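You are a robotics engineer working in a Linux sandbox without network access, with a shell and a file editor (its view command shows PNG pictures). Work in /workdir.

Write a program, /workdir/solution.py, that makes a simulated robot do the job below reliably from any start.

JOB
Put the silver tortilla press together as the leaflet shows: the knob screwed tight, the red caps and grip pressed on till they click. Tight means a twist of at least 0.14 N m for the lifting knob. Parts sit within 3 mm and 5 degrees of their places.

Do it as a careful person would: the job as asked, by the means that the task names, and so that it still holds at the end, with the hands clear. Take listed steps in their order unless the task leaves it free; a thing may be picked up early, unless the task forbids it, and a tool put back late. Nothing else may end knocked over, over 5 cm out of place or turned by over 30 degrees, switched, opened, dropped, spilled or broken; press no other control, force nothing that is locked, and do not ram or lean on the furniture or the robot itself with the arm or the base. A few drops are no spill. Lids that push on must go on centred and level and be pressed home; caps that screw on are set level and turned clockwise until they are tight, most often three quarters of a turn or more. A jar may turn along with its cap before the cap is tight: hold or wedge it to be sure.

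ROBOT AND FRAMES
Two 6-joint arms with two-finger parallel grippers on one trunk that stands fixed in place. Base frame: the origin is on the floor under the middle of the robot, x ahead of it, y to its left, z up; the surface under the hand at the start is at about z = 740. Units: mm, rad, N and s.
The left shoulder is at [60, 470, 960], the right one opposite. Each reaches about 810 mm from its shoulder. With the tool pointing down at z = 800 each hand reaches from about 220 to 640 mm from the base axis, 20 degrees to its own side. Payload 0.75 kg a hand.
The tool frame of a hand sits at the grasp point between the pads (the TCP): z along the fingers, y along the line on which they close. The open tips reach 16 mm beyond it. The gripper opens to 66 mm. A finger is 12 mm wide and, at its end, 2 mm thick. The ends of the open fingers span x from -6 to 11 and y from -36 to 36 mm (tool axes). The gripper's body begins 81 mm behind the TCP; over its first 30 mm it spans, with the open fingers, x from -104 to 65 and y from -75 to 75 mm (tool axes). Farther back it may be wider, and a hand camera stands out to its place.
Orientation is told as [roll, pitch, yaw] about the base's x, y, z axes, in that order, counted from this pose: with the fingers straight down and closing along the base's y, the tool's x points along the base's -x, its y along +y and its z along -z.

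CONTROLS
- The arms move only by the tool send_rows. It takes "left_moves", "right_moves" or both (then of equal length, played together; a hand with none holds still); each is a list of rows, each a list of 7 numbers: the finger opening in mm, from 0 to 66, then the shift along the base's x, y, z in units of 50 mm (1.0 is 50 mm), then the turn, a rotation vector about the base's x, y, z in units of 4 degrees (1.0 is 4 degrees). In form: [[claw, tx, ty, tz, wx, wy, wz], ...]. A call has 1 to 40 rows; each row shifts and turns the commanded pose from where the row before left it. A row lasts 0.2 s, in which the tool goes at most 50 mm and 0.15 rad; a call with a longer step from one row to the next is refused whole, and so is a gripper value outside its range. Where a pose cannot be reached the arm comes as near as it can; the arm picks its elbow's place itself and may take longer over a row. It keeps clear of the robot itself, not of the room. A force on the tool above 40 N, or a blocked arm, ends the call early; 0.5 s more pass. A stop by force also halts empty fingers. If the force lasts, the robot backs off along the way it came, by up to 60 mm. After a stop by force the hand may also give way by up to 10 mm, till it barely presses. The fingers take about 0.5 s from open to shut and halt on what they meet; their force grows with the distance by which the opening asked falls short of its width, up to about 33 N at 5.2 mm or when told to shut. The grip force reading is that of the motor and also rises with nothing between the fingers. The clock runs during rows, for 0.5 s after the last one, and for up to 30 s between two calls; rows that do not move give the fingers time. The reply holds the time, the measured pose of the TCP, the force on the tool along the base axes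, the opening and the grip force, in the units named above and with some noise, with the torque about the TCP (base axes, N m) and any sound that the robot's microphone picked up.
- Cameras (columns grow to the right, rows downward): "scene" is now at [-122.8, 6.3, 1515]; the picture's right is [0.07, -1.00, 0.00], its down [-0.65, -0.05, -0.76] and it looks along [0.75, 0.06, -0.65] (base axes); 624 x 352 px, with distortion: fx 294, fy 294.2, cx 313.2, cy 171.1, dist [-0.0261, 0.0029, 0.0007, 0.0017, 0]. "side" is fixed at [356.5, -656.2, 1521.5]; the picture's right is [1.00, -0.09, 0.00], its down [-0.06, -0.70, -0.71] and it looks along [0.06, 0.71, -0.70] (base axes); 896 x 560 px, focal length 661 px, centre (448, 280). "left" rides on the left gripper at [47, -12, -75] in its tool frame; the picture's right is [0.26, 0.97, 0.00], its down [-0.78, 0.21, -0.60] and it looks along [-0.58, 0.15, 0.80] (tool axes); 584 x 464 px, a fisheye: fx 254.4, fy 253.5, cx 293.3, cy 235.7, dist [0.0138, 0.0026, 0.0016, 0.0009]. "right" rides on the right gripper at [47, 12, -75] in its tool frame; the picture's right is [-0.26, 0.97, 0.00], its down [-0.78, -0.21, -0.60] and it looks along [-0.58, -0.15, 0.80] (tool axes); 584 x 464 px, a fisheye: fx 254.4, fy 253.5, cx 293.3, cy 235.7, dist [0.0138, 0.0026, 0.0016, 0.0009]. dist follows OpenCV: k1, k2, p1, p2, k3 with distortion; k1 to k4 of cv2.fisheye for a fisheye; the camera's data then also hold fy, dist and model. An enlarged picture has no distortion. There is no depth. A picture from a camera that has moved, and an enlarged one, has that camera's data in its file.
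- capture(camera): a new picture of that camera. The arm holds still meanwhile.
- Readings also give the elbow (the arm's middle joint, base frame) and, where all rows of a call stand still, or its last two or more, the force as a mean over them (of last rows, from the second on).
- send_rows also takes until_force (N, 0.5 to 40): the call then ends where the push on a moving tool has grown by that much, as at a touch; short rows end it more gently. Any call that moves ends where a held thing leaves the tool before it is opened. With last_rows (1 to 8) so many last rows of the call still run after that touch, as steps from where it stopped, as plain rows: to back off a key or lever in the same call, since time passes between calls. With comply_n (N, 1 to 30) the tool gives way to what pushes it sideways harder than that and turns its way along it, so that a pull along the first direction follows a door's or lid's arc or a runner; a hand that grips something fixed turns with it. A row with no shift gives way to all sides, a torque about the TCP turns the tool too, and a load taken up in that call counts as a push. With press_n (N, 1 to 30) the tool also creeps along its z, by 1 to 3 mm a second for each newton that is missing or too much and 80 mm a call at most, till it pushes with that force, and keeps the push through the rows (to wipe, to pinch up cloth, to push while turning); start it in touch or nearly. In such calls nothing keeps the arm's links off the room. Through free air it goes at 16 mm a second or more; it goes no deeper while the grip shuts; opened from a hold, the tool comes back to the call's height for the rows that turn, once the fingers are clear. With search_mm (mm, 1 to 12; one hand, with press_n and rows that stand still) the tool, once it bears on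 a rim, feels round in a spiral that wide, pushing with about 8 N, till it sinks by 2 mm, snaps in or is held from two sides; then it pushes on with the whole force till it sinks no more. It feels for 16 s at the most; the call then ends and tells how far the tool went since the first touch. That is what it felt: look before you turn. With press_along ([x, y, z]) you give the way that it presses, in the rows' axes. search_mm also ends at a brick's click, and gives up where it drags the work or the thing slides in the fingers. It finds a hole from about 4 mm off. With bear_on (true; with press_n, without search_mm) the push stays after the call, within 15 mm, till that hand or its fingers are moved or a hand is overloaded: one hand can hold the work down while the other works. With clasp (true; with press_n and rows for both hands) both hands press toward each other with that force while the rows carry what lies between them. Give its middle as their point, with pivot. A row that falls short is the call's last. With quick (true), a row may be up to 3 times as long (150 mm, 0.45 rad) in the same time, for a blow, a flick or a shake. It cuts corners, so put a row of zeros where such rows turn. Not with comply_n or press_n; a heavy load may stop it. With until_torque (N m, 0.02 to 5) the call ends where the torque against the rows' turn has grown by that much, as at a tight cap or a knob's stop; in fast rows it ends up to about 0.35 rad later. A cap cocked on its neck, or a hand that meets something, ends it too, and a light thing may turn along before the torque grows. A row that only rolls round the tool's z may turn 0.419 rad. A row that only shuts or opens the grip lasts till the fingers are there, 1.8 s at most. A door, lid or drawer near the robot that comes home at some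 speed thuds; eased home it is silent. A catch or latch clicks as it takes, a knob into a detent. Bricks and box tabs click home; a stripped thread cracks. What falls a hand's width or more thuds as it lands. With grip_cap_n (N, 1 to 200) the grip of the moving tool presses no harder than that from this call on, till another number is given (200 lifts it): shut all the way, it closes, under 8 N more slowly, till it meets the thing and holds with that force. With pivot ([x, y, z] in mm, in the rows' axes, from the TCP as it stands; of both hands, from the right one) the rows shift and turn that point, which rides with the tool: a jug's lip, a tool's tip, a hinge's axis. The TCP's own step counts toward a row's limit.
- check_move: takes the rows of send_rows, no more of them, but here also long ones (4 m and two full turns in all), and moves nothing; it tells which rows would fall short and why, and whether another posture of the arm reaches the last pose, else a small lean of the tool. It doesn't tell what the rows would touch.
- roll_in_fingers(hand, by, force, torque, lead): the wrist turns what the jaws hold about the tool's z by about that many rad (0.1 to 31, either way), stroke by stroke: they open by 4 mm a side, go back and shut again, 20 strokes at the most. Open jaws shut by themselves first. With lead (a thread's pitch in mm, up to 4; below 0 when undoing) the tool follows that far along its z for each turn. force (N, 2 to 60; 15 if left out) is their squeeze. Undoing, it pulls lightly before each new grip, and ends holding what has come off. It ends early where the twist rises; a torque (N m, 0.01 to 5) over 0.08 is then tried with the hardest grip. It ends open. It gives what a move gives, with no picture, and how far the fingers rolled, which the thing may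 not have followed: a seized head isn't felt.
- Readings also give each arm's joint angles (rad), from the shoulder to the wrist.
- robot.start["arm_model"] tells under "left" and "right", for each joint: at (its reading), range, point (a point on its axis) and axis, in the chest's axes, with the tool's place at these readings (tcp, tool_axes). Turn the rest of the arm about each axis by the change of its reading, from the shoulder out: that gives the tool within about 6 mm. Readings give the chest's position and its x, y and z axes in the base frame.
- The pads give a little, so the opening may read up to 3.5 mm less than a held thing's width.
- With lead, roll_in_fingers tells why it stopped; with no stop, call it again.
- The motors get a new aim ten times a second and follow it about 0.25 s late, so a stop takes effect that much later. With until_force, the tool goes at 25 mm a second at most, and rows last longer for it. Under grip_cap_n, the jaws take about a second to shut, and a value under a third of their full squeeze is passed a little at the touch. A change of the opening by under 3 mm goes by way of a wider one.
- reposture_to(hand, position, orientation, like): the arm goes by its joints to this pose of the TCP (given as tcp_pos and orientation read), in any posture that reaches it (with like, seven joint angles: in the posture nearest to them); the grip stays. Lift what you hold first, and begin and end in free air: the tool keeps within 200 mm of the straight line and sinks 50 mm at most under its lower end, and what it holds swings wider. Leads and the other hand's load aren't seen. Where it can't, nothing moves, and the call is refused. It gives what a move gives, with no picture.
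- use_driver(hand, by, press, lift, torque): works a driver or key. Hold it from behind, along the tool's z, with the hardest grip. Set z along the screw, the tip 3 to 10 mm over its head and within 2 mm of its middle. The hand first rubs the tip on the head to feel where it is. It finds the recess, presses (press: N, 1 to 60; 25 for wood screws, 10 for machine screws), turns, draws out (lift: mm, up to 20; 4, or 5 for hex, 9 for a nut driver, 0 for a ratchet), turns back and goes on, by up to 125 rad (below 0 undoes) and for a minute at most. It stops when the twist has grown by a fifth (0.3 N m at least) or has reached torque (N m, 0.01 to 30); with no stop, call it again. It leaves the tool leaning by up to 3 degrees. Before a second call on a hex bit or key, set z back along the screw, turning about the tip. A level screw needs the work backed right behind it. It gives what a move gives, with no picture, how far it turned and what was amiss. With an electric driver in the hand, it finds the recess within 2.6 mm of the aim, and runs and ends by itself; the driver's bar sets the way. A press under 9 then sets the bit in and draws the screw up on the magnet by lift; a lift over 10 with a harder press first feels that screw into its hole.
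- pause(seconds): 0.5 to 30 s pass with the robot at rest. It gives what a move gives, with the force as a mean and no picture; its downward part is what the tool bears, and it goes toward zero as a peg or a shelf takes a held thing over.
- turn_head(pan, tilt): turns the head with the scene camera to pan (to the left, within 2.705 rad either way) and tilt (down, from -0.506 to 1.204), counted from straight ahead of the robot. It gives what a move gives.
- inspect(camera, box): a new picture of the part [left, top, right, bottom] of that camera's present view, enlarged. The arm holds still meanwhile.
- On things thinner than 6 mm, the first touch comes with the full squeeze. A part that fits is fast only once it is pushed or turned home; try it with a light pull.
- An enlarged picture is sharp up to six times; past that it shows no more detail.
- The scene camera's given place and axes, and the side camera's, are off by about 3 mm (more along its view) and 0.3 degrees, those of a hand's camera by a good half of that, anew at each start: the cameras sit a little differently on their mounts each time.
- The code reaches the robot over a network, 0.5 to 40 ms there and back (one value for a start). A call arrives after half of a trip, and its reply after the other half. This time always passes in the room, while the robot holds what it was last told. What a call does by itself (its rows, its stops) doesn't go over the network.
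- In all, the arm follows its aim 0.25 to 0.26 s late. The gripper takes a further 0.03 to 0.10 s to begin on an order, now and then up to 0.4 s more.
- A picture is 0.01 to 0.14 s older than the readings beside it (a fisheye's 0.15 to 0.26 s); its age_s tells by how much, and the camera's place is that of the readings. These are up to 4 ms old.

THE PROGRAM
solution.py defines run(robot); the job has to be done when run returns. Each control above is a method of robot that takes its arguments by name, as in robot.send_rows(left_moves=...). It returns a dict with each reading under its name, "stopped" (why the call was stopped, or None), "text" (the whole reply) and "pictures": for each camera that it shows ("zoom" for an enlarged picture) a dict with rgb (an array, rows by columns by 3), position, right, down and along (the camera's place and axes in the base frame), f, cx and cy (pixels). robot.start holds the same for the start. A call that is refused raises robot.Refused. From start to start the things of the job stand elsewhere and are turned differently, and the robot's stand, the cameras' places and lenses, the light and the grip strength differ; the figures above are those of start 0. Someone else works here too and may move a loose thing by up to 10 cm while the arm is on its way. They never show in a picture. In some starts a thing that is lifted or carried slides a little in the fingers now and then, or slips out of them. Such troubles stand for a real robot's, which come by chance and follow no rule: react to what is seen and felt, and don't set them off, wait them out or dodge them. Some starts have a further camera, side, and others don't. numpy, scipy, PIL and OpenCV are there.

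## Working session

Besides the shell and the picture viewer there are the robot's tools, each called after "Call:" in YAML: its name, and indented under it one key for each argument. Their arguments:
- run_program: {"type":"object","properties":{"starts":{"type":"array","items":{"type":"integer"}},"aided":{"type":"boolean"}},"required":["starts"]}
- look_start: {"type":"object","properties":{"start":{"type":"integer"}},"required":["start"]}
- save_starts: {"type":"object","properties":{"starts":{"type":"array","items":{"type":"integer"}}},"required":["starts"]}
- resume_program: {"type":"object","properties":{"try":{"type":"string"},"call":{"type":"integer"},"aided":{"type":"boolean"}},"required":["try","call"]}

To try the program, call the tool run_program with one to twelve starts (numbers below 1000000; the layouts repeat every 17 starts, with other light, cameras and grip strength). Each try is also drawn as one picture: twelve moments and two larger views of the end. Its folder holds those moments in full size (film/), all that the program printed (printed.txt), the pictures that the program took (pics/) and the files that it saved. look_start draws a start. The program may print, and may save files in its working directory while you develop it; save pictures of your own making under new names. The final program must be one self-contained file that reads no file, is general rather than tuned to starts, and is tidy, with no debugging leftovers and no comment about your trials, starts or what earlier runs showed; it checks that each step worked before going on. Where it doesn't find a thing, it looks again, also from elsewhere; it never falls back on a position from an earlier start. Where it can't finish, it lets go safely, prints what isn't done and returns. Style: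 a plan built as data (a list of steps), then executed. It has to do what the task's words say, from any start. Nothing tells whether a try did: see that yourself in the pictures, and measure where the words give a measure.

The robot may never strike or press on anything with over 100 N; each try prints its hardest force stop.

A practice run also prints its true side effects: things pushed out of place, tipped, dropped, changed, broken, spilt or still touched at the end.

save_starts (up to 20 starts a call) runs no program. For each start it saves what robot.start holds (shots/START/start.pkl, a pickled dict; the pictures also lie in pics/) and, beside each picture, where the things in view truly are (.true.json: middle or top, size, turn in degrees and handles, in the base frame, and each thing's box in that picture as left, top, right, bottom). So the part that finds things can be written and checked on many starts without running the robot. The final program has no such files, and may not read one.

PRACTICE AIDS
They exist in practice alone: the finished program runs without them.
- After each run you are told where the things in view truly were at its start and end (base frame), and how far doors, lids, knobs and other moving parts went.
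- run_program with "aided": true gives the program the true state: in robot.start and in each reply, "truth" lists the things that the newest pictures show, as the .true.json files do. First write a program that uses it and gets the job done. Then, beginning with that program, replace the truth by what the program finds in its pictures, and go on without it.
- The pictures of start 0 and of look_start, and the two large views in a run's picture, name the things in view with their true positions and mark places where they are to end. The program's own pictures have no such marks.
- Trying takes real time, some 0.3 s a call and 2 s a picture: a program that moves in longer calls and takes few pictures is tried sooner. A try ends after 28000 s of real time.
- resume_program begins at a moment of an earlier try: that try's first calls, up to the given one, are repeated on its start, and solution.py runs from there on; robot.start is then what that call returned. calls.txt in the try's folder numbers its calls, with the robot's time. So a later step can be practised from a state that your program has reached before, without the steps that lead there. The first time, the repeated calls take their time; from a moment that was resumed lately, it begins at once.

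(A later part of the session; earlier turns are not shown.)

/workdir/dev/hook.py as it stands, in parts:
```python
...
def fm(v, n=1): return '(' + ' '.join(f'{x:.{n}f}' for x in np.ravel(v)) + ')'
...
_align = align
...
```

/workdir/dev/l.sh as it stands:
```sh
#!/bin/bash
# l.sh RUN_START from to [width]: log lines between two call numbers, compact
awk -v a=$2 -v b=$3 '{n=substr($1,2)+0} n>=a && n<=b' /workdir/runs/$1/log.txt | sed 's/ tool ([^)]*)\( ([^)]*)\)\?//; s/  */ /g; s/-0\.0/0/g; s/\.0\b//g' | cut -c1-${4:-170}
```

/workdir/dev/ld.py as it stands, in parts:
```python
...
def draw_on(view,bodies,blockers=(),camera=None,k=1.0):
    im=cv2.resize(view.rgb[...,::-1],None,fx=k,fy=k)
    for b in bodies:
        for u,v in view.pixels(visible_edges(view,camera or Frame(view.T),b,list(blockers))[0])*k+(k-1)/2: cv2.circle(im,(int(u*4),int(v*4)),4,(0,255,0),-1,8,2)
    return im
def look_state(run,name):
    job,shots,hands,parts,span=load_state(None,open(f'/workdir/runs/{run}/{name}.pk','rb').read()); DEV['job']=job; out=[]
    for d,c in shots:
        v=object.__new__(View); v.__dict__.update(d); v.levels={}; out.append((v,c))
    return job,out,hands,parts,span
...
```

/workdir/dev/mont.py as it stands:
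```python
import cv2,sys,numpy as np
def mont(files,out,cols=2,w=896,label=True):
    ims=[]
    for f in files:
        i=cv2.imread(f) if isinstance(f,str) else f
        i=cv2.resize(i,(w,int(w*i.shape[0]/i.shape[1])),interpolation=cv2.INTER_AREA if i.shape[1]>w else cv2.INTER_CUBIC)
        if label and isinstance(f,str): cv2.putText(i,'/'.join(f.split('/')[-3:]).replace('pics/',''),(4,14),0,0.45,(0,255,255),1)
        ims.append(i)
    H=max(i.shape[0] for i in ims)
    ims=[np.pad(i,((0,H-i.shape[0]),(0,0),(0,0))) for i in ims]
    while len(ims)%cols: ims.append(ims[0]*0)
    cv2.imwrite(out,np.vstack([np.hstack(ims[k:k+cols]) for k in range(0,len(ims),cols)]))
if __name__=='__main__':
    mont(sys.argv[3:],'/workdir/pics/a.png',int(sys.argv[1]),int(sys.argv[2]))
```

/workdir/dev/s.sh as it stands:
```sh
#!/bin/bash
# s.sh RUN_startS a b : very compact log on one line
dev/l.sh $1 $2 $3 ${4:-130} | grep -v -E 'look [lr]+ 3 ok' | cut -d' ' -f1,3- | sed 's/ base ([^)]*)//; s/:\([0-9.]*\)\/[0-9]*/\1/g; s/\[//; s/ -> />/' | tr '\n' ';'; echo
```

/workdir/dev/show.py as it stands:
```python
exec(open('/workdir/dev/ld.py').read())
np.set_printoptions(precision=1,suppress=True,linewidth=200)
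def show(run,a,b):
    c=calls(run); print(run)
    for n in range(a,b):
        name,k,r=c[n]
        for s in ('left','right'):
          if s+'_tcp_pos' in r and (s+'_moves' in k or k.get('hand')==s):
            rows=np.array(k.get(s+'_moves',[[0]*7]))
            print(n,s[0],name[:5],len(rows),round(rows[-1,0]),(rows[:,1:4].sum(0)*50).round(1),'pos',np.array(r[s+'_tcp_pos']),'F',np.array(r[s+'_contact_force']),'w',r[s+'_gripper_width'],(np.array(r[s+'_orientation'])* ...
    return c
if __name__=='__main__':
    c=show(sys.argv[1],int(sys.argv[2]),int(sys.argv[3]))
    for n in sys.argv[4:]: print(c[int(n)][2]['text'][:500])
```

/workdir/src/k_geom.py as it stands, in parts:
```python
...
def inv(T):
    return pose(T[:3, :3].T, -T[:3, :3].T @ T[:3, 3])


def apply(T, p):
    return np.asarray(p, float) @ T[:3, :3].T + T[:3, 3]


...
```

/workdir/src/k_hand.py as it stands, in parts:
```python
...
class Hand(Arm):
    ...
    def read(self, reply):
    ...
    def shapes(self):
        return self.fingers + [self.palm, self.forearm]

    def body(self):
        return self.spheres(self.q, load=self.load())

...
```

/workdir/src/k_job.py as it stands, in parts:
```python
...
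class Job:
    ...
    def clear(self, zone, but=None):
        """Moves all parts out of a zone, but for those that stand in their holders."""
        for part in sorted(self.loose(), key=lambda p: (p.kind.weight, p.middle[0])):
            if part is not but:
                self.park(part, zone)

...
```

```bash
cd /workdir && dev/s.sh 045_start63 690 810 120 | cut -c1-1800; echo; grep -E 'STEP|TROUBLE' runs/045_start63/log.txt | tail -12 | cut -c1-120;  dev/s.sh 045_start63 930 1080 120 | cut -c1-4000
```

```text
690 roll 0.27>0.25 twist 0.01 w13.5;691 ! send_rows stopped: stopped in row 2 (left hand): the held thing left the tool; the commanded pose is n;691 roll 0.29>0.25 twist 0.00 w0;692 roll 0.26>0.26 twist 00 w0;693 roll 0.28>0.28 twist 04 w0;694 roll 0.30>0.30 twist 01 w0;695 roll 0.32>0.32 twist 0.02 w0;696 roll 0.34>0.34 twist 03 w0;697 roll 0.36>0.36 twist 01 w0;698 roll 0.38>0.38 twist 02 w0;699 roll 0.40>0.40 twist 01 w0;700 roll 0.42>0.42 twist 0.02 w0;701 roll 0.44>0.45 twist 03 w0;702 roll 0.46>0.47 twist 02 w0;704 roll -2.60>-2.59 twist 02 w43.5;712 ! send_rows stopped: stopped in row 3 (left hand): the torque grew by the amount asked; the commanded po;712 roll 2.50>-2.54 twist 04 w26.2;714 roll -2.52>-2.53 twist 0.11 w25.7;715 roll -2.50>-2.52 twist 0.15 w25.4;716 roll -2.48>-2.49 twist 0.16 w25.4;717 roll -2.46>-2.48 twist 0.16 w25.1;718 roll -2.44>-2.44 twist 0.02 w24.6;719 roll -2.42>-2.43 twist 0.04 w24.6;720 roll -2.40>-2.41 twist 0.09 w24.3;721 roll -2.38>-2.38 twist 0.06 w23.8;722 roll -2.36>-2.37 twist 0.14 w23.5;723 roll -2.34>-2.35 twist 0.12 w23.5;724 roll -2.32>-2.32 twist 0.02 w23.2;725 roll -2.30>-2.31 twist 0.09 w22.7;726 roll -2.28>-2.28 twist 0.06 w22.4;727 roll -2.26>-2.27 twist 0.06 w22.1;728 roll -2.24>-2.24 twist 0.08 w21.9;729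 roll -2.22>-2.23 twist 0.08 w21.6;730 roll -2.20>-2.20 twist 0.13 w21.3;731 roll -2.18>-2.19 twist 0.08 w21.1;732 ! send_rows stopped: stopped in row 2 (left hand): the held thing left the tool; the commanded pose is n;732 roll -2.16>-2.15 twist 0.02 w0;733 roll -2.13>-2.14 twist 0.01 w0;734 roll -2.11>-2.11 twist 0.03 w0;735 roll -2.09>-2.10 twist 0.01 w0;736 roll -2.07>-2.07 twist 0.01 w0;737 roll -2.05>-2.05 twist 02 w0;738 roll -2.03>-2.03 twist 05 w0;739 roll -2.01>-2.01 twist 01 w0;740 roll -1.99>-1.99 twist 0.0

[611 838/1853] STEP 6 screw the knob tight
[792 1133/2290] TROUBLE the left fingers shut to 24 mm, not 30 @ screw_tight pinch
[829 1178/2357] STEP 7 centre the upper plate
[901 1272/2543] STEP 8 lay the lever between the tall ears
[948 1336/2638] STEP 9 push a pin through the lever
[1022 1427/2789] STEP 10 press a cap on the lever pin
[1074 1500/2883] TROUBLE the pin is not where it should be @ press_on bring come_in call_other back_up take approach loo
[1120 1580/2979] TROUBLE the left fingers shut to 0 mm, not 22 @ press_on bring come_in call_other back_up take pinch
[1158 1638/3046] TROUBLE the pin is not where it should be @ press_on bring come_in call_other back_up take approach loo
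[1200 1708/3120] TROUBLE the left fingers shut to 0 mm, not 22 @ press_on bring come_in call_other back_up take pinch
[1240 1769/3186] TROUBLE the pin is not where it should be @ press_on bring come_in call_other back_up take approach loo
[1275 1826/3245] TROUBLE the pin is not where it should be @ press_on bring come_in call_other back_up take approach loo
930 push (4 0 20.5)>(3.1 0.2 22.3);931 push (-6 0 16.5)>(-3.8 0.4 19.5);932 push (-4 0 12)>(-2.6 1.3 14.2);935 error (-1.5 1.7 15.4) mid (-2.4 1.6 11.6);936 push (0 0 6)>(-0.2 0.7 6.5);939 error (0.6 1 7) mid (0 1 6.7);940 steer (0 0 3)>(-0.1 1.1 2.5);941 push (0 0 -3)>(0 1.2 -0.4);945 lever y 0.5 yaw 0;948 STEP 9 push a pin through the lever;949 take left pin (280,188,743 y24 t83) s-75 c0.5;952 look l 32 ok pin0.86 (4 1.9 7) ;957 pinched w20.5 off (0 -1.4 -0.6 0.2 -0.3 -0.2);965 look lr 32 ok base0.52 upper0.48 lower0.42 lever0.39 pin0.43 pin0.56 knob:0;965 error (18.6 -26.1 91.3) mid (21.5 -24.2 91.2);967 steer (0 0 66)>(-0.4 0.2 65.7);970 error (-7 8.2 65.9) mid (-7.6 6.9 65.9);975 steer (0 0 63)>(0 0.8 63.5);976 push (0 -0.6 54.5)>(-0.1 -0.1 55.7);977 push (0.1 0 46.7)>(-1.6 0.3 49.2);978 push (1.1 -0.2 40.2)>(-6 -0.9 46.5);981 error (-0.5 -2.9 50.7) mid (-4.4 -2.9 50.6);986 steer (0 0 53.7)>(-0.3 1.1 54.3);987 push (0.2 -0.7 45.3)>(-0.2 -0.4 49.2);988 push (0.1 0.3 40.2)>(-5.8 -2.2 48.4);991 error (-0.9 1.8 47.8) mid (-3.9 1.6 47.7);996 steer (2.6 0 50.8)>(2.3 0.1 51.3);997 push (2.3 -0.1 42.3)>(-0.8 0.4 46.5);998 push (4 -0.3 37.5)>(-1.7 -0.6 44.3);1001 error (4.4 -2.1 48) mid (3.1 -1 48);1006 steer (-2.6 0 51)>(-3 -0.7 51.4);1007 push (-1.8 0.5 42.4)>(-0.9 1.1 44.1);1008 push (-2.6 -0.8 35.1)>(-1.1 -2.1 36.4);1009 push (-1.8 1.5 27.4)>(-0.8 -0.3 28.8);1010 push (-1.2 0.2 19.8)>(-0.5 -0.6 21.3);1011 push (-1 0.4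 12.3)>(-0.7 0.4 13.5);1012 push (-0.8 -0.3 4.5)>(-0.2 -1 5.6);1013 push (-1.2 0.7 -3.4)>(-1.5 -2.6 2.4);1016 error (-5.9 5.4 1.8) mid (-5.3 8.3 1.7);1022 look lr 15 ok base0.50 upper0.58 lower0.53 lever0.50 pin0.10 pin0.70 knob:;1022 left; misfits upper(0.7 0.3) lower(0.8 0.1) lever(5.2 3.1) pin(1.8 1.2) pin(1.3 0.4) knob(1.1 0.1) cap(;1022 STEP 10 press a cap on the lever pin;1023 take right cap (743,-261,740 y0 t0) s55 c11.1;1027 look r 32 ok cap0.47 (-3 2.7 8.4) ;1031 look r 15 FAIL cap0.46 (0 0 0) ;1035 pinched w21.1 off (-1.7 0.1 0.1 0.4 -0.4 -0.1);1039 put (427,-191,752 y-15 t0);1051 look r 32 ok cap0.88 (2 1.1 7.8) ;1051 take right cap (430,-192,751 y-15 t0) s40 c0.7;1054 look r 32 ok cap0.91 (2.1 2 4.2) ;1061 pinched w20 off (0.3 0 -0.9 -0.4 0 -0.1);1065 take left pin (303,-63,813 y116 t89) s-75 c0.3;1069 look l 32 ok base0.60 upper0.54 lower0.54 lever0.70 pin0.33 pin0.79 knob:0.;1074 look l 3 FAIL base0.52 upper0.65 lower0.54 lever0.63 pin0.19 pin0.78 knob:0.;1074 look l 15 FAIL base0.52 upper0.64 lower0.54 lever0.62 pin0.18 pin0.78 knob:0;1074 look l 32 FAIL base0.53 upper0.65 lower0.54 lever0.62 pin0.20 pin0.78 knob:0;1074 TROUBLE the pin is not where it should be @ press_on bring come_in call_other back_up take approach loo;1076 put (270,-131,740 y165 t0);
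```

```bash
cd /workdir && python dev/mont.py 2 1000 runs/045_start63/ov/0965.jpg runs/045_start63/ov/0991.jpg runs/045_start63/ov/1016.jpg runs/045_start63/ov/1022.jpg runs/045_start63/ov/0610.jpg runs/045_start63/ov/0617.jpg 2>&1 | tail -1; ls runs/045_start63/ov | awk '{n=$1+0} n>570 && n<830' | tr '\n' ' '; dev/s.sh 045_start63 560 665 130 | cut -c1-2500
```

```text
AttributeError: 'NoneType' object has no attribute 'shape'
0575.jpg 0578.jpg 0581.jpg 0586.jpg 0590.jpg 0597.jpg 0606.jpg 0611.jpg 0617.jpg 0620.jpg 0808.jpg 0811.jpg 0829.jpg 562 pinched w28.1 off (-0.7 0.4 -1.5 0.6 -0.7 0);565 put (346,-250,740 y120 t0);575 look r 32 ok knob0.82 (-3.9 -0.8 3.4) ;575 take right knob (347,-250,739 y120 t0) s0 c0.3;578 look r 32 ok knob0.88 (-3.1 0.1 3.8) ;583 pinched w28.4 off (0.3 0.9 0.9 0.2 -0.1 0.5);590 look r 32 ok base0.62 upper0.64 lower0.75 pin0.00 knob0.64 cap0.00 (-0.1 0.8 -0.1) (-2.9 2.;590 error (6.7 0.6 33.7) mid (6.4 0.7 33.7);595 steer (0 0 17.9)>(-0.5 -1.4 14.7);597 error (-0.4 -0.7 15.4) mid (-0.6 -0.7 15.4);602 steer (0 0 14.9)>(-0.1 -0.4 14.5);603 push (0.1 0.3 5.5)>(0.2 0.6 7.9);604 push (-0.1 -0.4 1)>(0 1.3 4.6);606 error (-0.4 1.3 4.8) mid (-0.4 1.3 4.8);611 look r 15 ok base0.56 upper0.63 lower0.72 pin0.00 knob0.80 cap0.84 (0 0 -0.6) ;611 left; misfits upper(0.3 0.1) lower(0.9 0.4) pin(1.2 0) knob(3.4 0.2) cap(0.5 0);611 STEP 6 screw the knob tight;615 roll 0.54>0.54 twist 01 w45.6;617 look l 15 ok base0.65 upper0.70 lower0.54 pin0.80 knob0.68 cap0.57 (-2.2 3.4 2.4) ;618 roll -2.60>-2.59 twist 0.03 w45.6;620 look l 15 ok base0.55 upper0.62 lower0.66 pin0.00 knob0.81 cap0.55 (1.3 -5.1 0.5) ;625 roll 2.50>2.50 twist 0.02 w28.6;627 roll -2.60>-2.59 twist 0.01 w43.5;631 roll 2.50>2.50 twist 0.03 w28.4;633 roll -2.60>-2.59 twist 04 w44.3;637 roll 2.50>2.50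 twist 00 w28.1;639 roll -2.60>-2.58 twist 0.04 w44.3;645 roll 2.50>2.49 twist 0.05 w26.2;647 roll -2.60>-2.58 twist 0.01 w44.3;652 roll 2.50>2.51 twist 03 w27.3;654 roll -2.60>-2.58 twist 0.05 w44.3;659 roll 2.50>2.50 twist 0.09 w27.5;661 roll -2.60>-2.58 twist 0.01 w43.5;665 roll 2.50>2.50 twist 0.06 w27.3;
```

```bash
cd /workdir && python dev/mont.py 2 1000 runs/045_start63/ov/0965.jpg runs/045_start63/ov/0991.jpg runs/045_start63/ov/1016.jpg runs/045_start63/ov/1022.jpg runs/045_start63/ov/0617.jpg runs/045_start63/ov/0620.jpg; python dev/show.py 045_start63 620 690 | cut -c1-140 | grep -v ' 1 0 \[0. 0. 0.\]' | head -50;  dev/s.sh 045_start63 792 829 130 | cut -c1-1500
```

```text
045_start63
621 l send_ 6 46 [  0.2  -0.9 -25.1] pos [335.8  42.9 818.8] F [0.4 0.6 1.8] w 45.6 [-7. -4. 87.] 
622 l send_ 2 46 [ 2.   2.  -1.1] pos [335.2  43.6 817.5] F [ 0.5 -1.7  1.7] w 45.6 [-7. -4. 87.] 
623 l send_ 2 46 [ 1.2 -4.1 12. ] pos [335.4  43.6 816.5] F [ 0.4 -1.3 -0.8] w 45.6 [-7. -4. 87.] 
625 l send_ 37 0 [-0.8  2.7 -6.6] pos [336.1  46.5 816.2] F [0.3 0.2 0.1] w 28.6 [ -6.   4. 153.] 
626 l send_ 1 44 [0. 0. 0.] pos [336.2  46.1 816.1] F [ 0.3 -2.1  1.6] w 43.5 [ -6.   4. 153.] 
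627 l send_ 19 44 [ 0.8 -2.7  6.6] pos [336.1  43.5 816.9] F [ 1.4  0.  -0.8] w 43.5 [-7. -4. 85.] 
628 l send_ 2 44 [1.7 0.5 8.2] pos [335.3  43.6 816.5] F [ 3.  -6.9 -2.6] w 43.5 [-7. -3. 86.] 
629 l send_ 2 44 [-1.4  0.4 -9. ] pos [335.7  43.9 816.6] F [ 0.5 -0.9 -0.3] w 43.5 [-7. -3. 87.] 
631 l send_ 37 0 [-0.8  2.8 -6.6] pos [337.4  47.3 816.4] F [-0.8  3.3 -0.6] w 28.4 [ -6.   4. 153.] 
632 l send_ 1 44 [0. 0. 0.] pos [337.3  47.1 816.5] F [-3.   4.9  0.8] w 44.3 [ -6.   4. 153.] 
633 l send_ 19 44 [ 0.8 -2.8  6.6] pos [336.4  45.2 816.2] F [-0.7  1.3 -0.3] w 44.3 [-7. -3. 85.] 
634 l send_ 2 44 [-1.4  1.  -9.4] pos [335.3  44.1 816.5] F [-2.1  5.8  1.2] w 44.3 [-7. -3. 87.] 
635 l send_ 2 44 [ 1.7 -0.4  9. ] pos [335.3  43.8 816.2] F [ 1.7 -4.2 -0.4] w 44.3 [-7. -3. 87.] 
637 l send_ 37 0 [-0.8  2.8 -6.6] pos [338.8  48.7 815.9] F [1.4 1.1 0.2] w 28.1 [ -6.   4. 154.] 
638 l send_ 1 44 [0. 0. 0.] pos [336.9  47.4 815.6] F [-0.7  1.3  1.5] w 44.3 [ -6.   4. 153.] 
639 l send_ 19 44 [ 0.8 -2.8  6.6] pos [336.5  46.  815.7] F [-2.8  4.1 -1.6] w 44.3 [-6. -4. 85.] 
640 l send_ 2 44 [-0.4 -0.1 -9.6] pos [336.5  45.3 815.9] F [-1.9  3.6  0.9] w 44.3 [-6. -3. 87.] 
641 l send_ 2 44 [-0.5 -1.5  0.1] pos [336.3  43.8 816. ] F [-1.6  3.1  1.7] w 44.3 [-7. -3. 87.] 
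642 l send_ 2 44 [-2.7  2.8 -3.2] pos [335.5  43.8 815.4] F [ 1.5 -0.6  1.8] w 44.3 [-7. -3. 87.] 
643 l send_ 2 44 [ 3.4 -2.8 12. ] pos [335.2  43.9 815.3] F [ 0.1  1.3 -0.3] w 44.3 [-7. -3. 87.] 
645 l send_ 37 0 [-0.8  2.8 -6.6] pos [342.   47.8 815.8] F [ 2.7  1.2 -0.7] w 26.2 [ -6.   5. 154.] 
646 l send_ 1 44 [0. 0. 0.] pos [337.8  45.  815.6] F [-0.9  1.5 -0.5] w 44.3 [ -6.   5. 153.] 
647 l send_ 19 44 [ 0.8 -2.8  6.6] pos [336.4  44.  815.1] F [-2.   2.9 -0.9] w 44.3 [-7. -3. 85.] 
648 l send_ 2 44 [ 0.1 -2.   1.9] pos [336.1  43.6 815.6] F [ 0.2 -0.9 -0.7] w 44.3 [-7. -3. 87.] 
649 l send_ 2 44 [-1.5  3.2 -4.1] pos [335.8  44.3 814.1] F [ 0.7  0.  -0.7] w 44.3 [-6. -3. 87.] 
650 l send_ 2 44 [ 1.6 -0.6  1.5] pos [335.6  44.6 814.2] F [ 1.3 -1.9 -1.3] w 44.3 [-6. -3. 87.] 
652 l send_ 37 0 [-0.9  2.8 -6.6] pos [341.2  48.8 814.6] F [0.2 6.1 0.2] w 27.3 [ -6.   5. 153.] 
653 l send_ 1 44 [0. 0. 0.] pos [337.6  46.8 814.4] F [-1.7  3.1 -0.3] w 44.3 [ -6.   4. 153.] 
654 l send_ 19 44 [ 0.9 -2.8  6.6] pos [336.7  45.3 814.8] F [ 0.7  0.  -0.8] w 44.3 [-6. -3. 85.] 
655 l send_ 2 44 [-0.3 -1.  -9.3] pos [337.2  44.2 815.2] F [-3.2  4.7  2. ] w 44.3 [-6. -3. 86.] 
656 l send_ 2 44 [-3.2  3.6 -4.1] pos [336.1  44.6 814. ] F [ 0.6 -1.1  1.8] w 44.3 [-7. -3. 87.] 
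657 l send_ 2 44 [ 3.  -3.1 11.9] pos [335.8  44.9 813.9] F [-1.   0.4 -0.8] w 44.3 [-7. -3. 87.] 
659 l send_ 37 0 [-0.9  2.8 -6.6] pos [340.5  46.9 813.4] F [ 1.4  1.3 -0.3] w 27.5 [ -6.   5. 153.] 
660 l send_ 1 44 [0. 0. 0.] pos [337.3  45.3 813.3] F [-0.4  1.3 -0.4] w 43.5 [ -6.   5. 152.] 
661 l send_ 19 44 [ 0.9 -2.8  6.6] pos [336.3  44.4 813.7] F [ 2.8 -3.2 -0.3] w 43.5 [-6. -4. 84.] 
662 l send_ 2 44 [-1.6  0.2 -1.2] pos [334.9  43.7 813.3] F [ 1.2 -2.8 -0.8] w 43.5 [-6. -3. 87.] 
663 l send_ 2 44 [ 1.7 -0.3  0.5] pos [334.9  43.7 813.3] F [ 0.7 -2.4  0.2] w 43.5 [-6. -3. 87.] 
665 l send_ 37 0 [-0.9  2.8 -6.6] pos [341.   47.3 813.2] F [ 4.7 -2.9  0.1] w 27.3 [ -6.   5. 153.] 
666 l send_ 1 44 [0. 0. 0.] pos [337.5  45.3 812.7] F [ 1.3 -0.6  0.1] w 44.3 [ -6.   4. 153.] 
667 l send_ 19 44 [ 0.9 -2.8  6.6] pos [336.5  44.  813.2] F [ 1.4 -1.5 -0.4] w 44.3 [-6. -3. 85.] 
668 l send_ 2 44 [ 0.3 -1.5  8.4] pos [336.6  42.9 813.2] F [ 3.6 -4.3 -2.1] w 44.3 [-7. -3. 87.] 
669 l send_ 2 44 [ 0.3  1.6 -9. ] pos [336.3  43.  812.3] F [ 2.  -3.9 -0.2] w 44.3 [-7. -3. 87.] 
671 l send_ 37 0 [-0.9  2.8 -6.6] pos [334.6  46.5 811.7] F [-1.6  2.   1.3] w 26.5 [  7.  -1. -59.] stopped in row 19 (left hand): the torq
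673 l send_ 2 0 [-0.5 -0.7 10.7] pos [334.2  46.5 811.8] F [ 4.9 -6.  -2.7] w 26.2 [  7.  -1. -58.] 
674 l send_ 2 0 [0. 0. 0.] pos [333.6  47.6 811.7] F [ 4.5 -7.  -1.7] w 26.2 [  7.  -1. -59.] 
675 l send_ 2 0 [0. 0. 0.] pos [333.5  47.9 811.7] F [ 3.  -5.8 -0.8] w 25.9 [  7.  -0. -60.] 
676 l send_ 2 0 [0. 0. 0.] pos [333.6  48.1 811.6] F [ 2.8 -6.1  0.4] w 25.9 [  7.  -0. -61.] 
677 l send_ 2 0 [0. 0. 0.] pos [333.6  48.4 811.6] F [ 2.4 -6.   0.1] w 25.7 [  7.  -0. -62.] 
678 l send_ 2 0 [0. 0. 0.] pos [333.8  49.  812. ] F [ 4.2 -5.5 -0.7] w 25.4 [  7.   0. -63.] 
792 TROUBLE the left fingers shut to 24 mm, not 30 @ screw_tight pinch;803 survey base(396,22,745 y-68 t6) lever(493,468,768 y179 t1) pin(280,189,743 y24 t83) grip(371,317,740 y5 t0) cap(74;806 roll 0.54>0.54 twist 01 w45.9;808 look l 15 ok base0.58 upper0.72 lower0.40 pin0.78 knob0.76 cap0.55 (1.1 4.5 1.5) ;809 roll -2.60>-2.59 twist 0.01 w45.9;811 look l 15 ok base0.55 upper0.63 lower0.64 pin0.00 knob0.75 cap0.56 (-0.7 -3.8 0.1) ;816 ! send_rows stopped: stopped in row 2 (left hand): the torque grew by the amount asked; the commanded pose is now ;816 roll 2.50>-2.57 twist -0.23 w28.6;818 roll -2.55>-2.58 twist -0.10 w28.4;819 roll -2.53>-2.57 twist 0.17 w28.4;820 roll -2.51>-2.55 twist 0.30 w28.4;821 roll -2.49>-2.54 twist 0.31 w28.4;829 look l 15 ok base0.57 upper0.67 lower0.62 pin0.42 knob0.85 cap0.52 (-0.8 -0.5 1.3) ;829 STEP 7 centre the upper plate;
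```

View /workdir/pics/a.png

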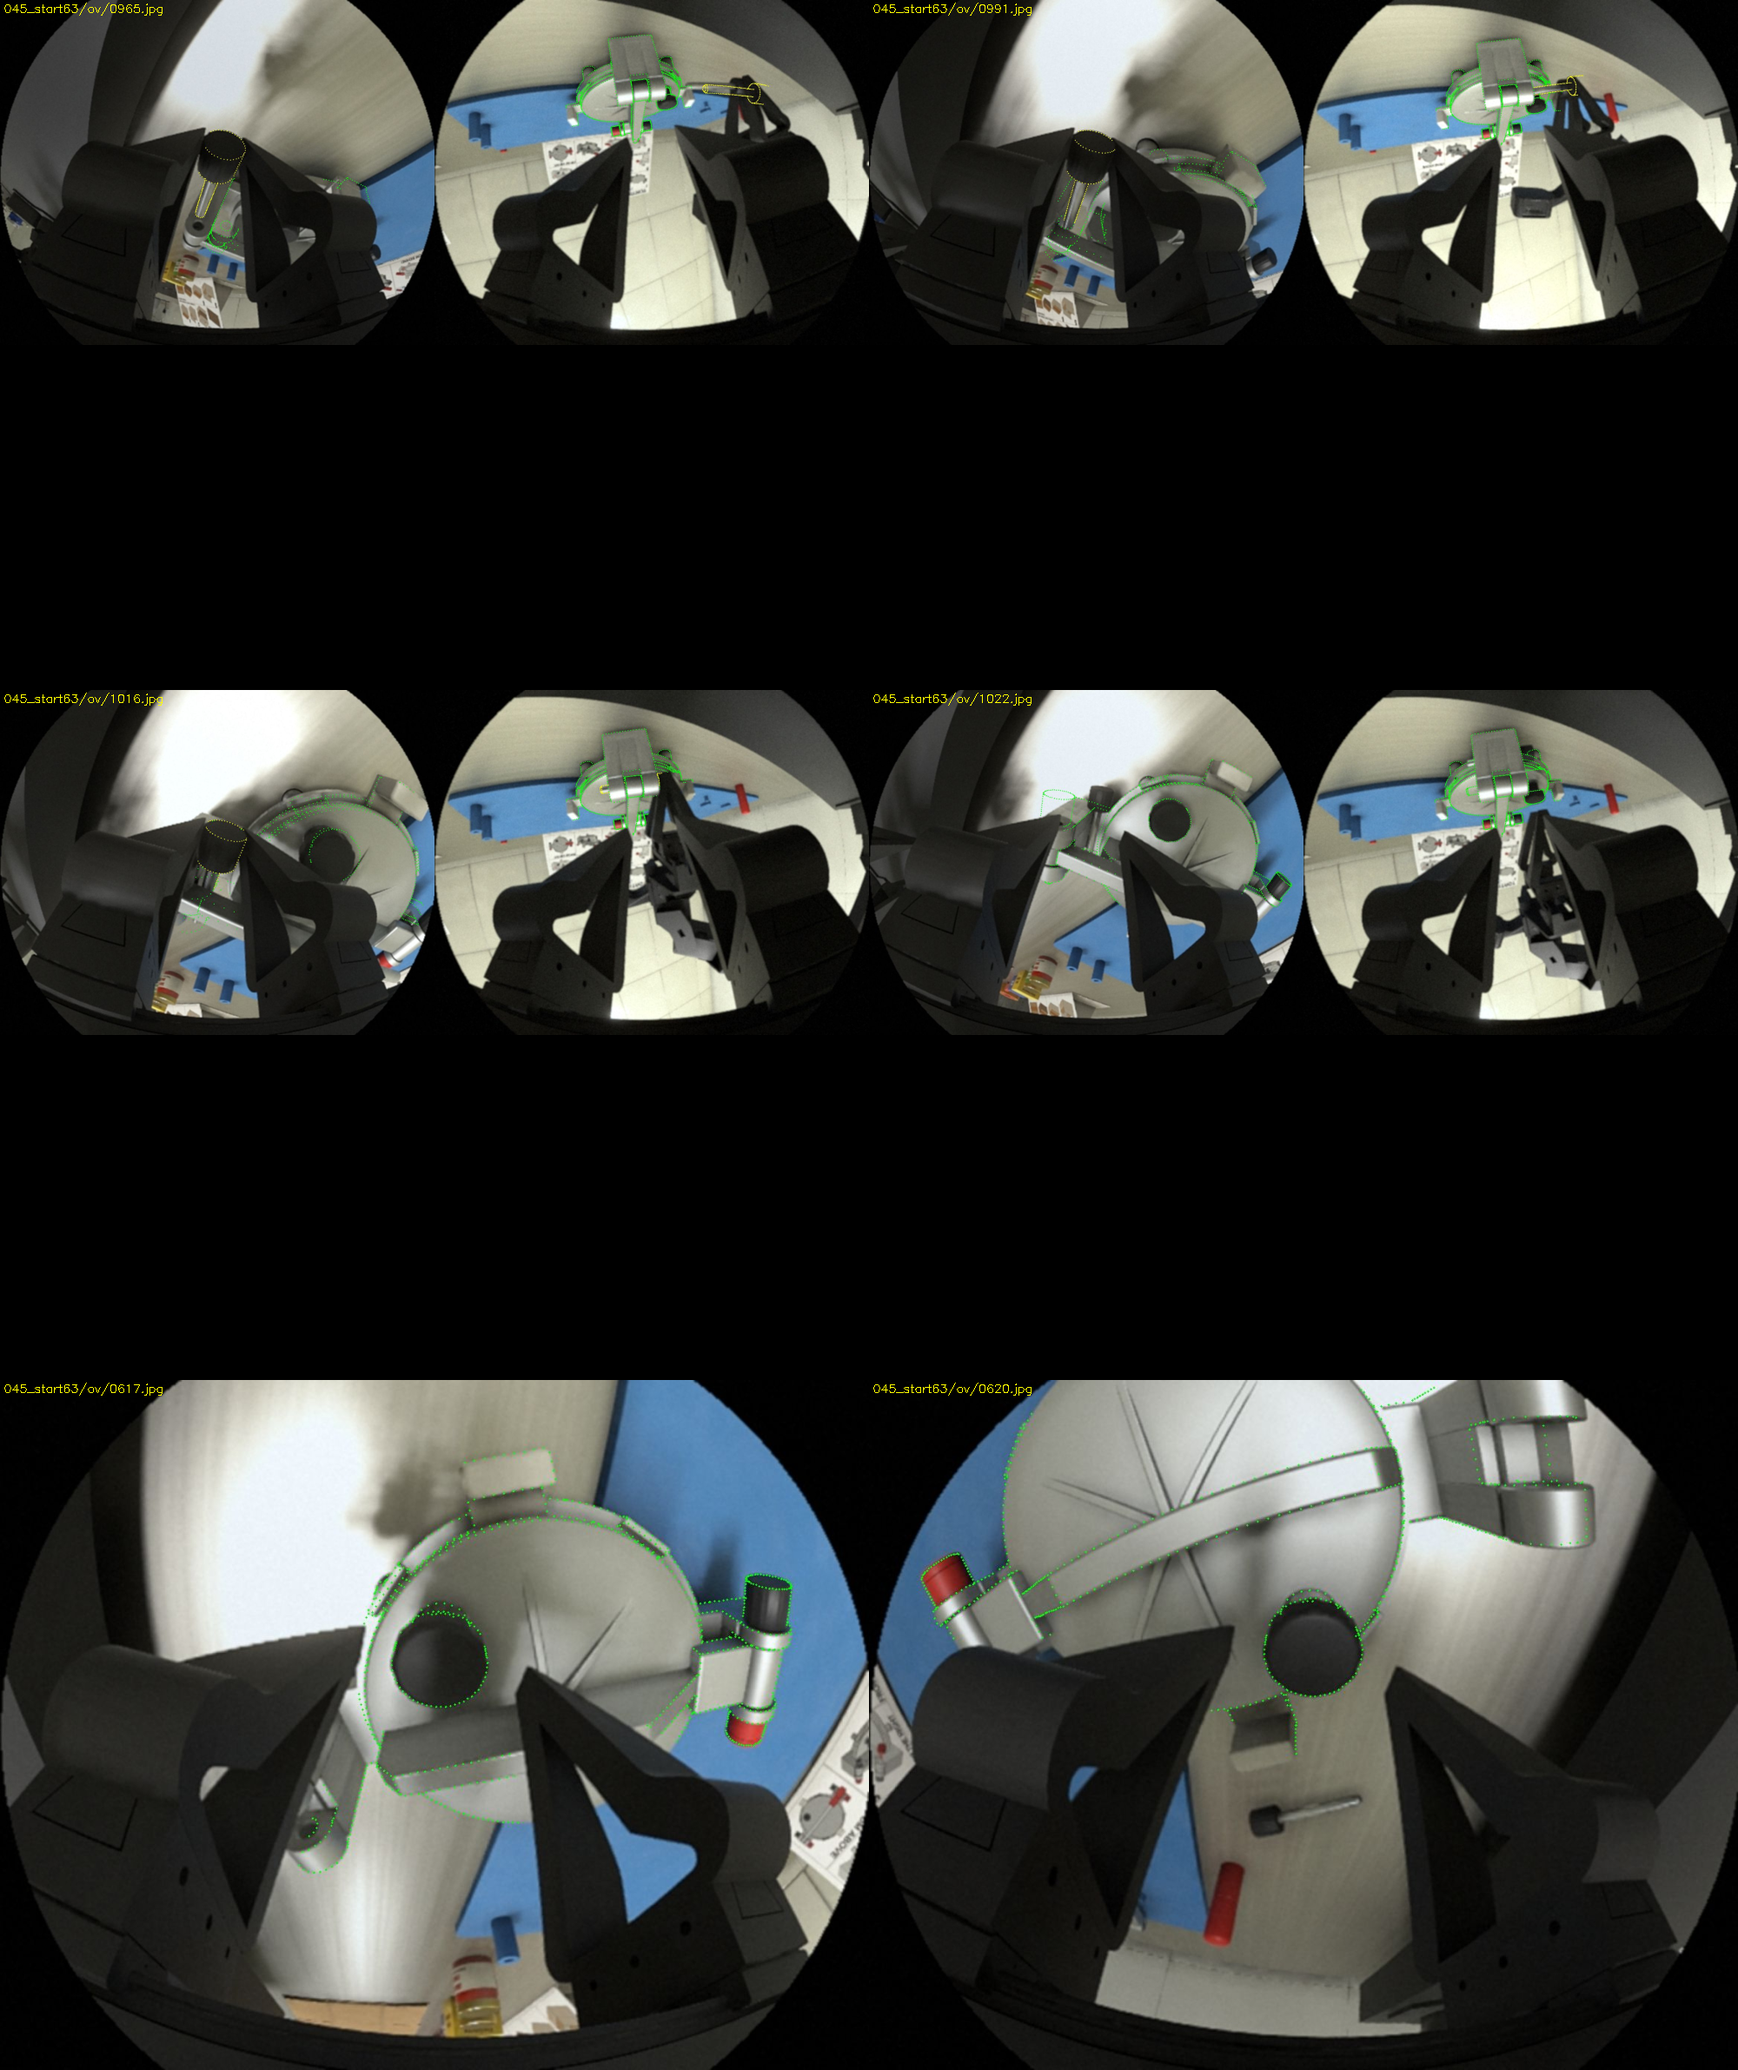

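```bash
cd /workdir && cat dev/lk.py; grep -E '^\[(96[0-9]|970|981) ' runs/045_start63/log.txt | cut -c1-330; RUN=045 python dev/lk.py 63/965_32; cat /tmp/t6a.txt
```

```text
"""lk.py RUN NAME...: replays saved looks, prints seeks, draws the result"""
exec(open('/workdir/dev/ld.py').read())
ims=[]
_seek=seek; _fit=fit; last={}
def seek(view,camera,body,*a):
    m=_seek(view,camera,body,*a)
    if m is not None: print(f'  {body.name[:5]} {m.body.score:.2f}/{m.count:.0f}',fm(apply(inv(body.world)@m.body.world,body.solid.centre)-body.solid.centre,0),end=';')
    return m
_track=track
def track(shots,bodies,blockers,*a):
    ms=_track(shots,bodies,blockers,*a)
    print('\n ',[f'{m.body.name[:5]}{m.hits/m.count:.2f}/{m.count:.0f}' for m in ms if m.count>8],[fm(f.moved()*(1,1,1,57,57,57)) for f in [h.tool for h in hands]+parts[0].loose()[-1:]])
    last['im']=[draw_on(v,bodies,bodies+blockers,c,1.5)[:600,100:780] for v,c in shots]
    return ms
for a in sys.argv[1:]:
    run,nm=a.split('/'); run=os.environ.get('RUN','044')+'_start'+run if run.isdigit() else run
    job,shots,hands,parts,span=look_state(run,'lk_'+nm); print(a,_align(shots,hands,parts,span,0.6)); ims+=last.pop('im',[])
while len(ims)%2: ims.append(ims[0]*0)
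cv2.imwrite('/workdir/pics/a.png',np.vstack([np.hstack(ims[k:k+2]) for k in range(0,len(ims),2)]))
[960 1357/2658]    look l 3 ok pin:0.77/114 (-0.7 0.4 -0.1) tool (-1.6 -0.2 -6.3 0.2 -0.2 2.8)  slip(-0.7 -0.3 -0.1 -0.3 0.0 -0.9)
[965 1366/2681]    look lr 32 ok base:0.52/419 upper:0.48/178 lower:0.42/146 lever:0.39/183 pin:0.43/254 pin:0.56/43 knob:0.63/66 cap:0.41/60 (1.2 -0.8 0.2) (-4.4 28.7 5.2) tool (3.9 -24.0 -14.6 1.5 2.1 3.6) (0.6 -4.0 4.0 2.3 -1.0 -2.8)  slip(0.5 -0.9 0.2 -0.3 -0.2 -0.9)
[965 1366/2681]     error (18.6 -26.1 91.3) mid (21.5 -24.2 91.2) base (401,19,746 y-68 t7)
[967 1375/2687]   steer (0.0 0.0 66.0) -> (-0.4 0.2 65.7)
[970 1376/2691]    look lr 3 ok base:0.44/414 upper:0.38/218 lower:0.45/157 lever:0.38/164 pin:0.49/236 pin:0.58/40 knob:0.63/60 cap:0.46/40 (-0.3 0.6 0.6) (-1.7 -8.7 3.5) tool (5.0 -20.7 -13.2 -1.4 2.3 3.5) (-0.3 -5.2 1.2 1.7 -0.8 -1.4)  slip(0.2 -0.3 0.8 -0.4 -0.2 -1.5)
[970 1376/2691]     error (-7.0 8.2 65.9) mid (-7.6 6.9 65.9) base (398,19,746 y-68 t6)
[981 1387/2706]    look lr 3 ok base:0.42/478 upper:0.49/198 lower:0.40/168 lever:0.39/190 pin:0.42/196 pin:0.58/44 knob:0.60/61 cap:0.41/60 (-0.5 -0.5 -4.0) (-3.7 2.2 -0.5) tool (6.6 -22.5 -11.6 -2.3 3.0 3.7) (-1.8 -6.0 2.0 1.7 -0.7 -0.7)  slip(1.8 0.0 0.7 -0.1 -7.0 -0.4)
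[981 1387/2706]     error (-0.5 -2.9 50.7) mid (-4.4 -2.9 50.6) base (399,17,746 y-68 t6)
  pin 0.61/115 (-2 -1 -0);  base 0.48/90 (5 26 -14);  upper 0.56/4 (-23 7 7);  lower 0.51/51 (4 -47 5);  base 0.51/316 (-8 -7 -4);  upper 0.47/199 (-10 -8 -4);  lower 0.52/41 (-5 7 -12);  pin 0.55/92 (2 10 16);
  ['base0.39/118', 'lower0.15/26', 'lever0.30/56', 'pin0.60/118', 'base0.57/301', 'upper0.49/178', 'lower0.49/120', 'lever0.43/127', 'pin0.29/136', 'pin0.60/43', 'knob0.66/66', 'cap0.43/60'] ['(3.3 -24.1 -12.7 1.5 2.1 1.0)', '(0.7 -4.0 4.1 2.2 -1.1 -2.2)', '(1.2 -0.8 0.3 0.0 -0.2 0.1)']
63/965_32 0.795502707445783
4 ba 67 e11 | up 73 e10 | lo 84 e11 | le 78/63 e9 | pi 90/92 e12 | pi 90/31 e11 | gr 92 e10 | kn 68 e10 | ca 82 e11 | ca 88 e11
9 ba 60 e12 | up 72 e13 | lo 79 e12 | le 73/57 e12 | pi 83/92 e11 | pi 83/19 e10 | gr 91 e10 | kn 73 e10 t180 | ca 84 e10 | ca 75 e10
```

View /workdir/pics/a.png

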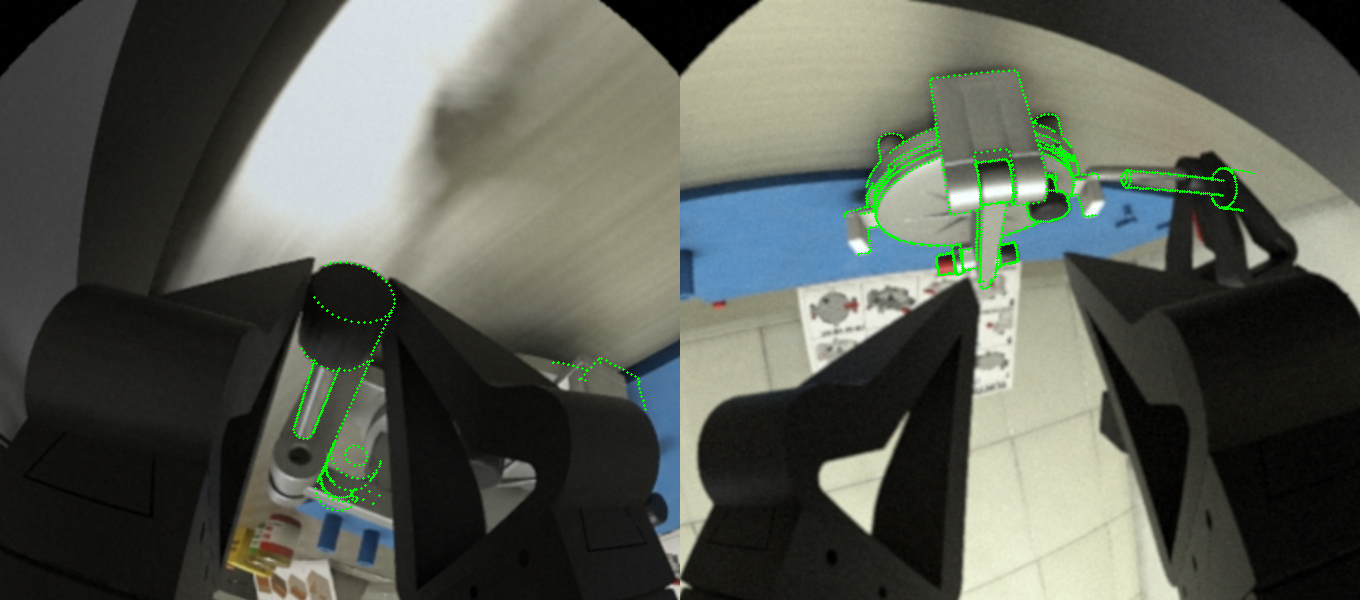

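```bash
cd /workdir && cat > dev/t25.py <<'EOF'
exec(open('/workdir/dev/ld.py').read())
_fit=fit; _seek=seek; cur={}
def seek(view,camera,body,*a):
    cur['b']=body; print(body.name,end=': '); m=_seek(view,camera,body,*a); cur.clear(); print(); return m
def fit(shots,bodies,*a):
    if cur: s0=apply(inv(cur['b'].world)@bodies[0].world,bodies[0].solid.centre)-bodies[0].solid.centre
    ms=_fit(shots,bodies,*a)
    if cur: print(f'{bodies[0].score:.2f}/{bodies[0].count:.0f}',fm(s0,0),fm(apply(inv(cur['b'].world)@bodies[0].world,bodies[0].solid.centre)-bodies[0].solid.centre,0),end='; ')
    return ms
job,shots,hands,parts,span=look_state('045_start63','lk_965_32')
bodies=[p for p in job.room.parts if any(p.root is q.root for q in parts)]
ims=[draw_on(v,bodies,bodies+hands[0].shapes()+hands[1].shapes(),c,1.5)[:600,100:780] for v,c in shots]
cv2.imwrite('/workdir/pics/a.png',np.hstack(ims))
t=time.time(); _align(shots,hands,parts,span,0.6); print(time.time()-t)
EOF
python dev/t25.py
```

```text
pin: 0.61/115 (-5 -0 -3) (-2 -1 -0); 
base: 0.20/117 (12 -11 9) (8 -12 17); 0.37/82 (1 19 -17) (4 25 -13); 0.21/98 (-7 -9 16) (-9 -11 24); 0.18/120 (22 -12 -10) (26 -15 -7); 0.27/81 (-1 -13 -14) (2 -28 -4); 0.48/90 (-1 23 -15) (5 26 -14); 0.20/113 (9 -11 5) (11 -11 13); 0.19/92 (15 -15 -25) (19 -25 -25); 0.32/159 (-7 -3 -15) (-7 1 -19); 0.34/86 (-12 20 -1) (-1 24 1); 0.36/142 (29 -10 5) (25 -10 8); 0.22/119 (-4 -12 -19) (-6 -12 -9); 
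upper plate: 0.00/0 (4 13 -4) (4 13 -4); 0.00/0 (7 25 15) (7 25 15); 0.00/0 (-24 10 19) (-24 10 19); 0.00/0 (-8 21 24) (-8 21 24); 0.00/0 (-22 18 32) (-22 18 32); 0.00/0 (-7 10 -0) (-7 10 -0); 0.00/0 (10 14 -14) (10 14 -14); 0.23/12 (-7 7 -31) (-2 7 -28); 0.00/0 (8 33 28) (8 33 28); 0.56/4 (-21 6 8) (-23 7 7); 0.00/0 (9 21 4) (9 21 4); 0.00/0 (-2 19 8) (-2 19 8); 
lower plate: 0.39/12 (3 8 13) (2 8 12); 0.41/33 (-6 0 24) (-6 3 23); 0.23/30 (17 -17 12) (18 -20 12); 0.40/11 (9 25 5) (9 25 4); 0.40/10 (3 8 13) (0 11 14); 0.22/39 (28 -14 -2) (30 -17 -0); 0.24/42 (31 -15 2) (31 -17 1); 0.00/0 (17 10 3) (17 10 3); 0.17/9 (14 11 -1) (14 11 -1); 0.51/51 (-1 -32 2) (4 -47 5); 0.47/37 (18 -31 1) (19 -44 -3); 0.43/36 (21 -32 6) (22 -39 -1); 
base: 0.51/316 (-8 -3 -5) (-8 -7 -4); 
upper plate: 0.33/154 (-6 12 -12) (-11 5 -8); 0.47/243 (-13 -3 -4) (-13 -15 1); 0.45/191 (-11 -3 -6) (-6 -3 -4); 0.34/260 (-3 -18 0) (-6 -18 3); 0.39/214 (2 -4 -10) (-8 -8 -5); 0.47/199 (-2 -4 -9) (-10 -8 -4); 0.21/210 (24 20 1) (23 16 4); 0.23/72 (-1 12 -14) (4 13 -12); 0.43/247 (-14 -18 2) (-12 -19 5); 0.41/129 (-17 10 -14) (-18 8 -10); 0.22/220 (26 21 4) (23 15 4); 0.32/63 (5 9 -22) (4 10 -18); 
lower plate: 0.47/110 (-11 -2 -1) (-8 -8 -2); 0.43/37 (-12 11 -12) (-14 14 -12); 0.47/90 (-7 -0 1) (-6 -6 -3); 0.52/41 (-9 13 -9) (-5 7 -12); 0.47/86 (-8 -21 -4) (-6 -8 -3); 0.38/83 (-6 -9 -18) (-7 -7 -12); 0.47/113 (-3 -16 5) (-7 -8 -2); 0.32/62 (-1 16 -4) (-5 7 -7); 0.41/100 (-10 -9 -17) (-10 -15 -8); 0.42/130 (-8 -22 -7) (-6 -25 -2); 0.46/112 (-9 -13 12) (-8 -8 -1); 0.47/92 (-5 -5 -9) (-6 -6 -3); 
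pin: 0.36/140 (5 -19 2) (7 -18 3); 0.41/113 (2 16 6) (1 11 9); 0.41/115 (5 -8 14) (3 -7 15); 0.55/92 (9 14 17) (2 10 16); 0.48/110 (-6 19 1) (-1 14 8); 0.35/141 (-3 21 -6) (-6 22 -6); 0.36/104 (-4 -3 33) (0 7 29); 0.55/95 (-7 11 14) (2 10 16); 0.35/149 (-6 13 -23) (-4 14 -8); 
5.272728204727173
```

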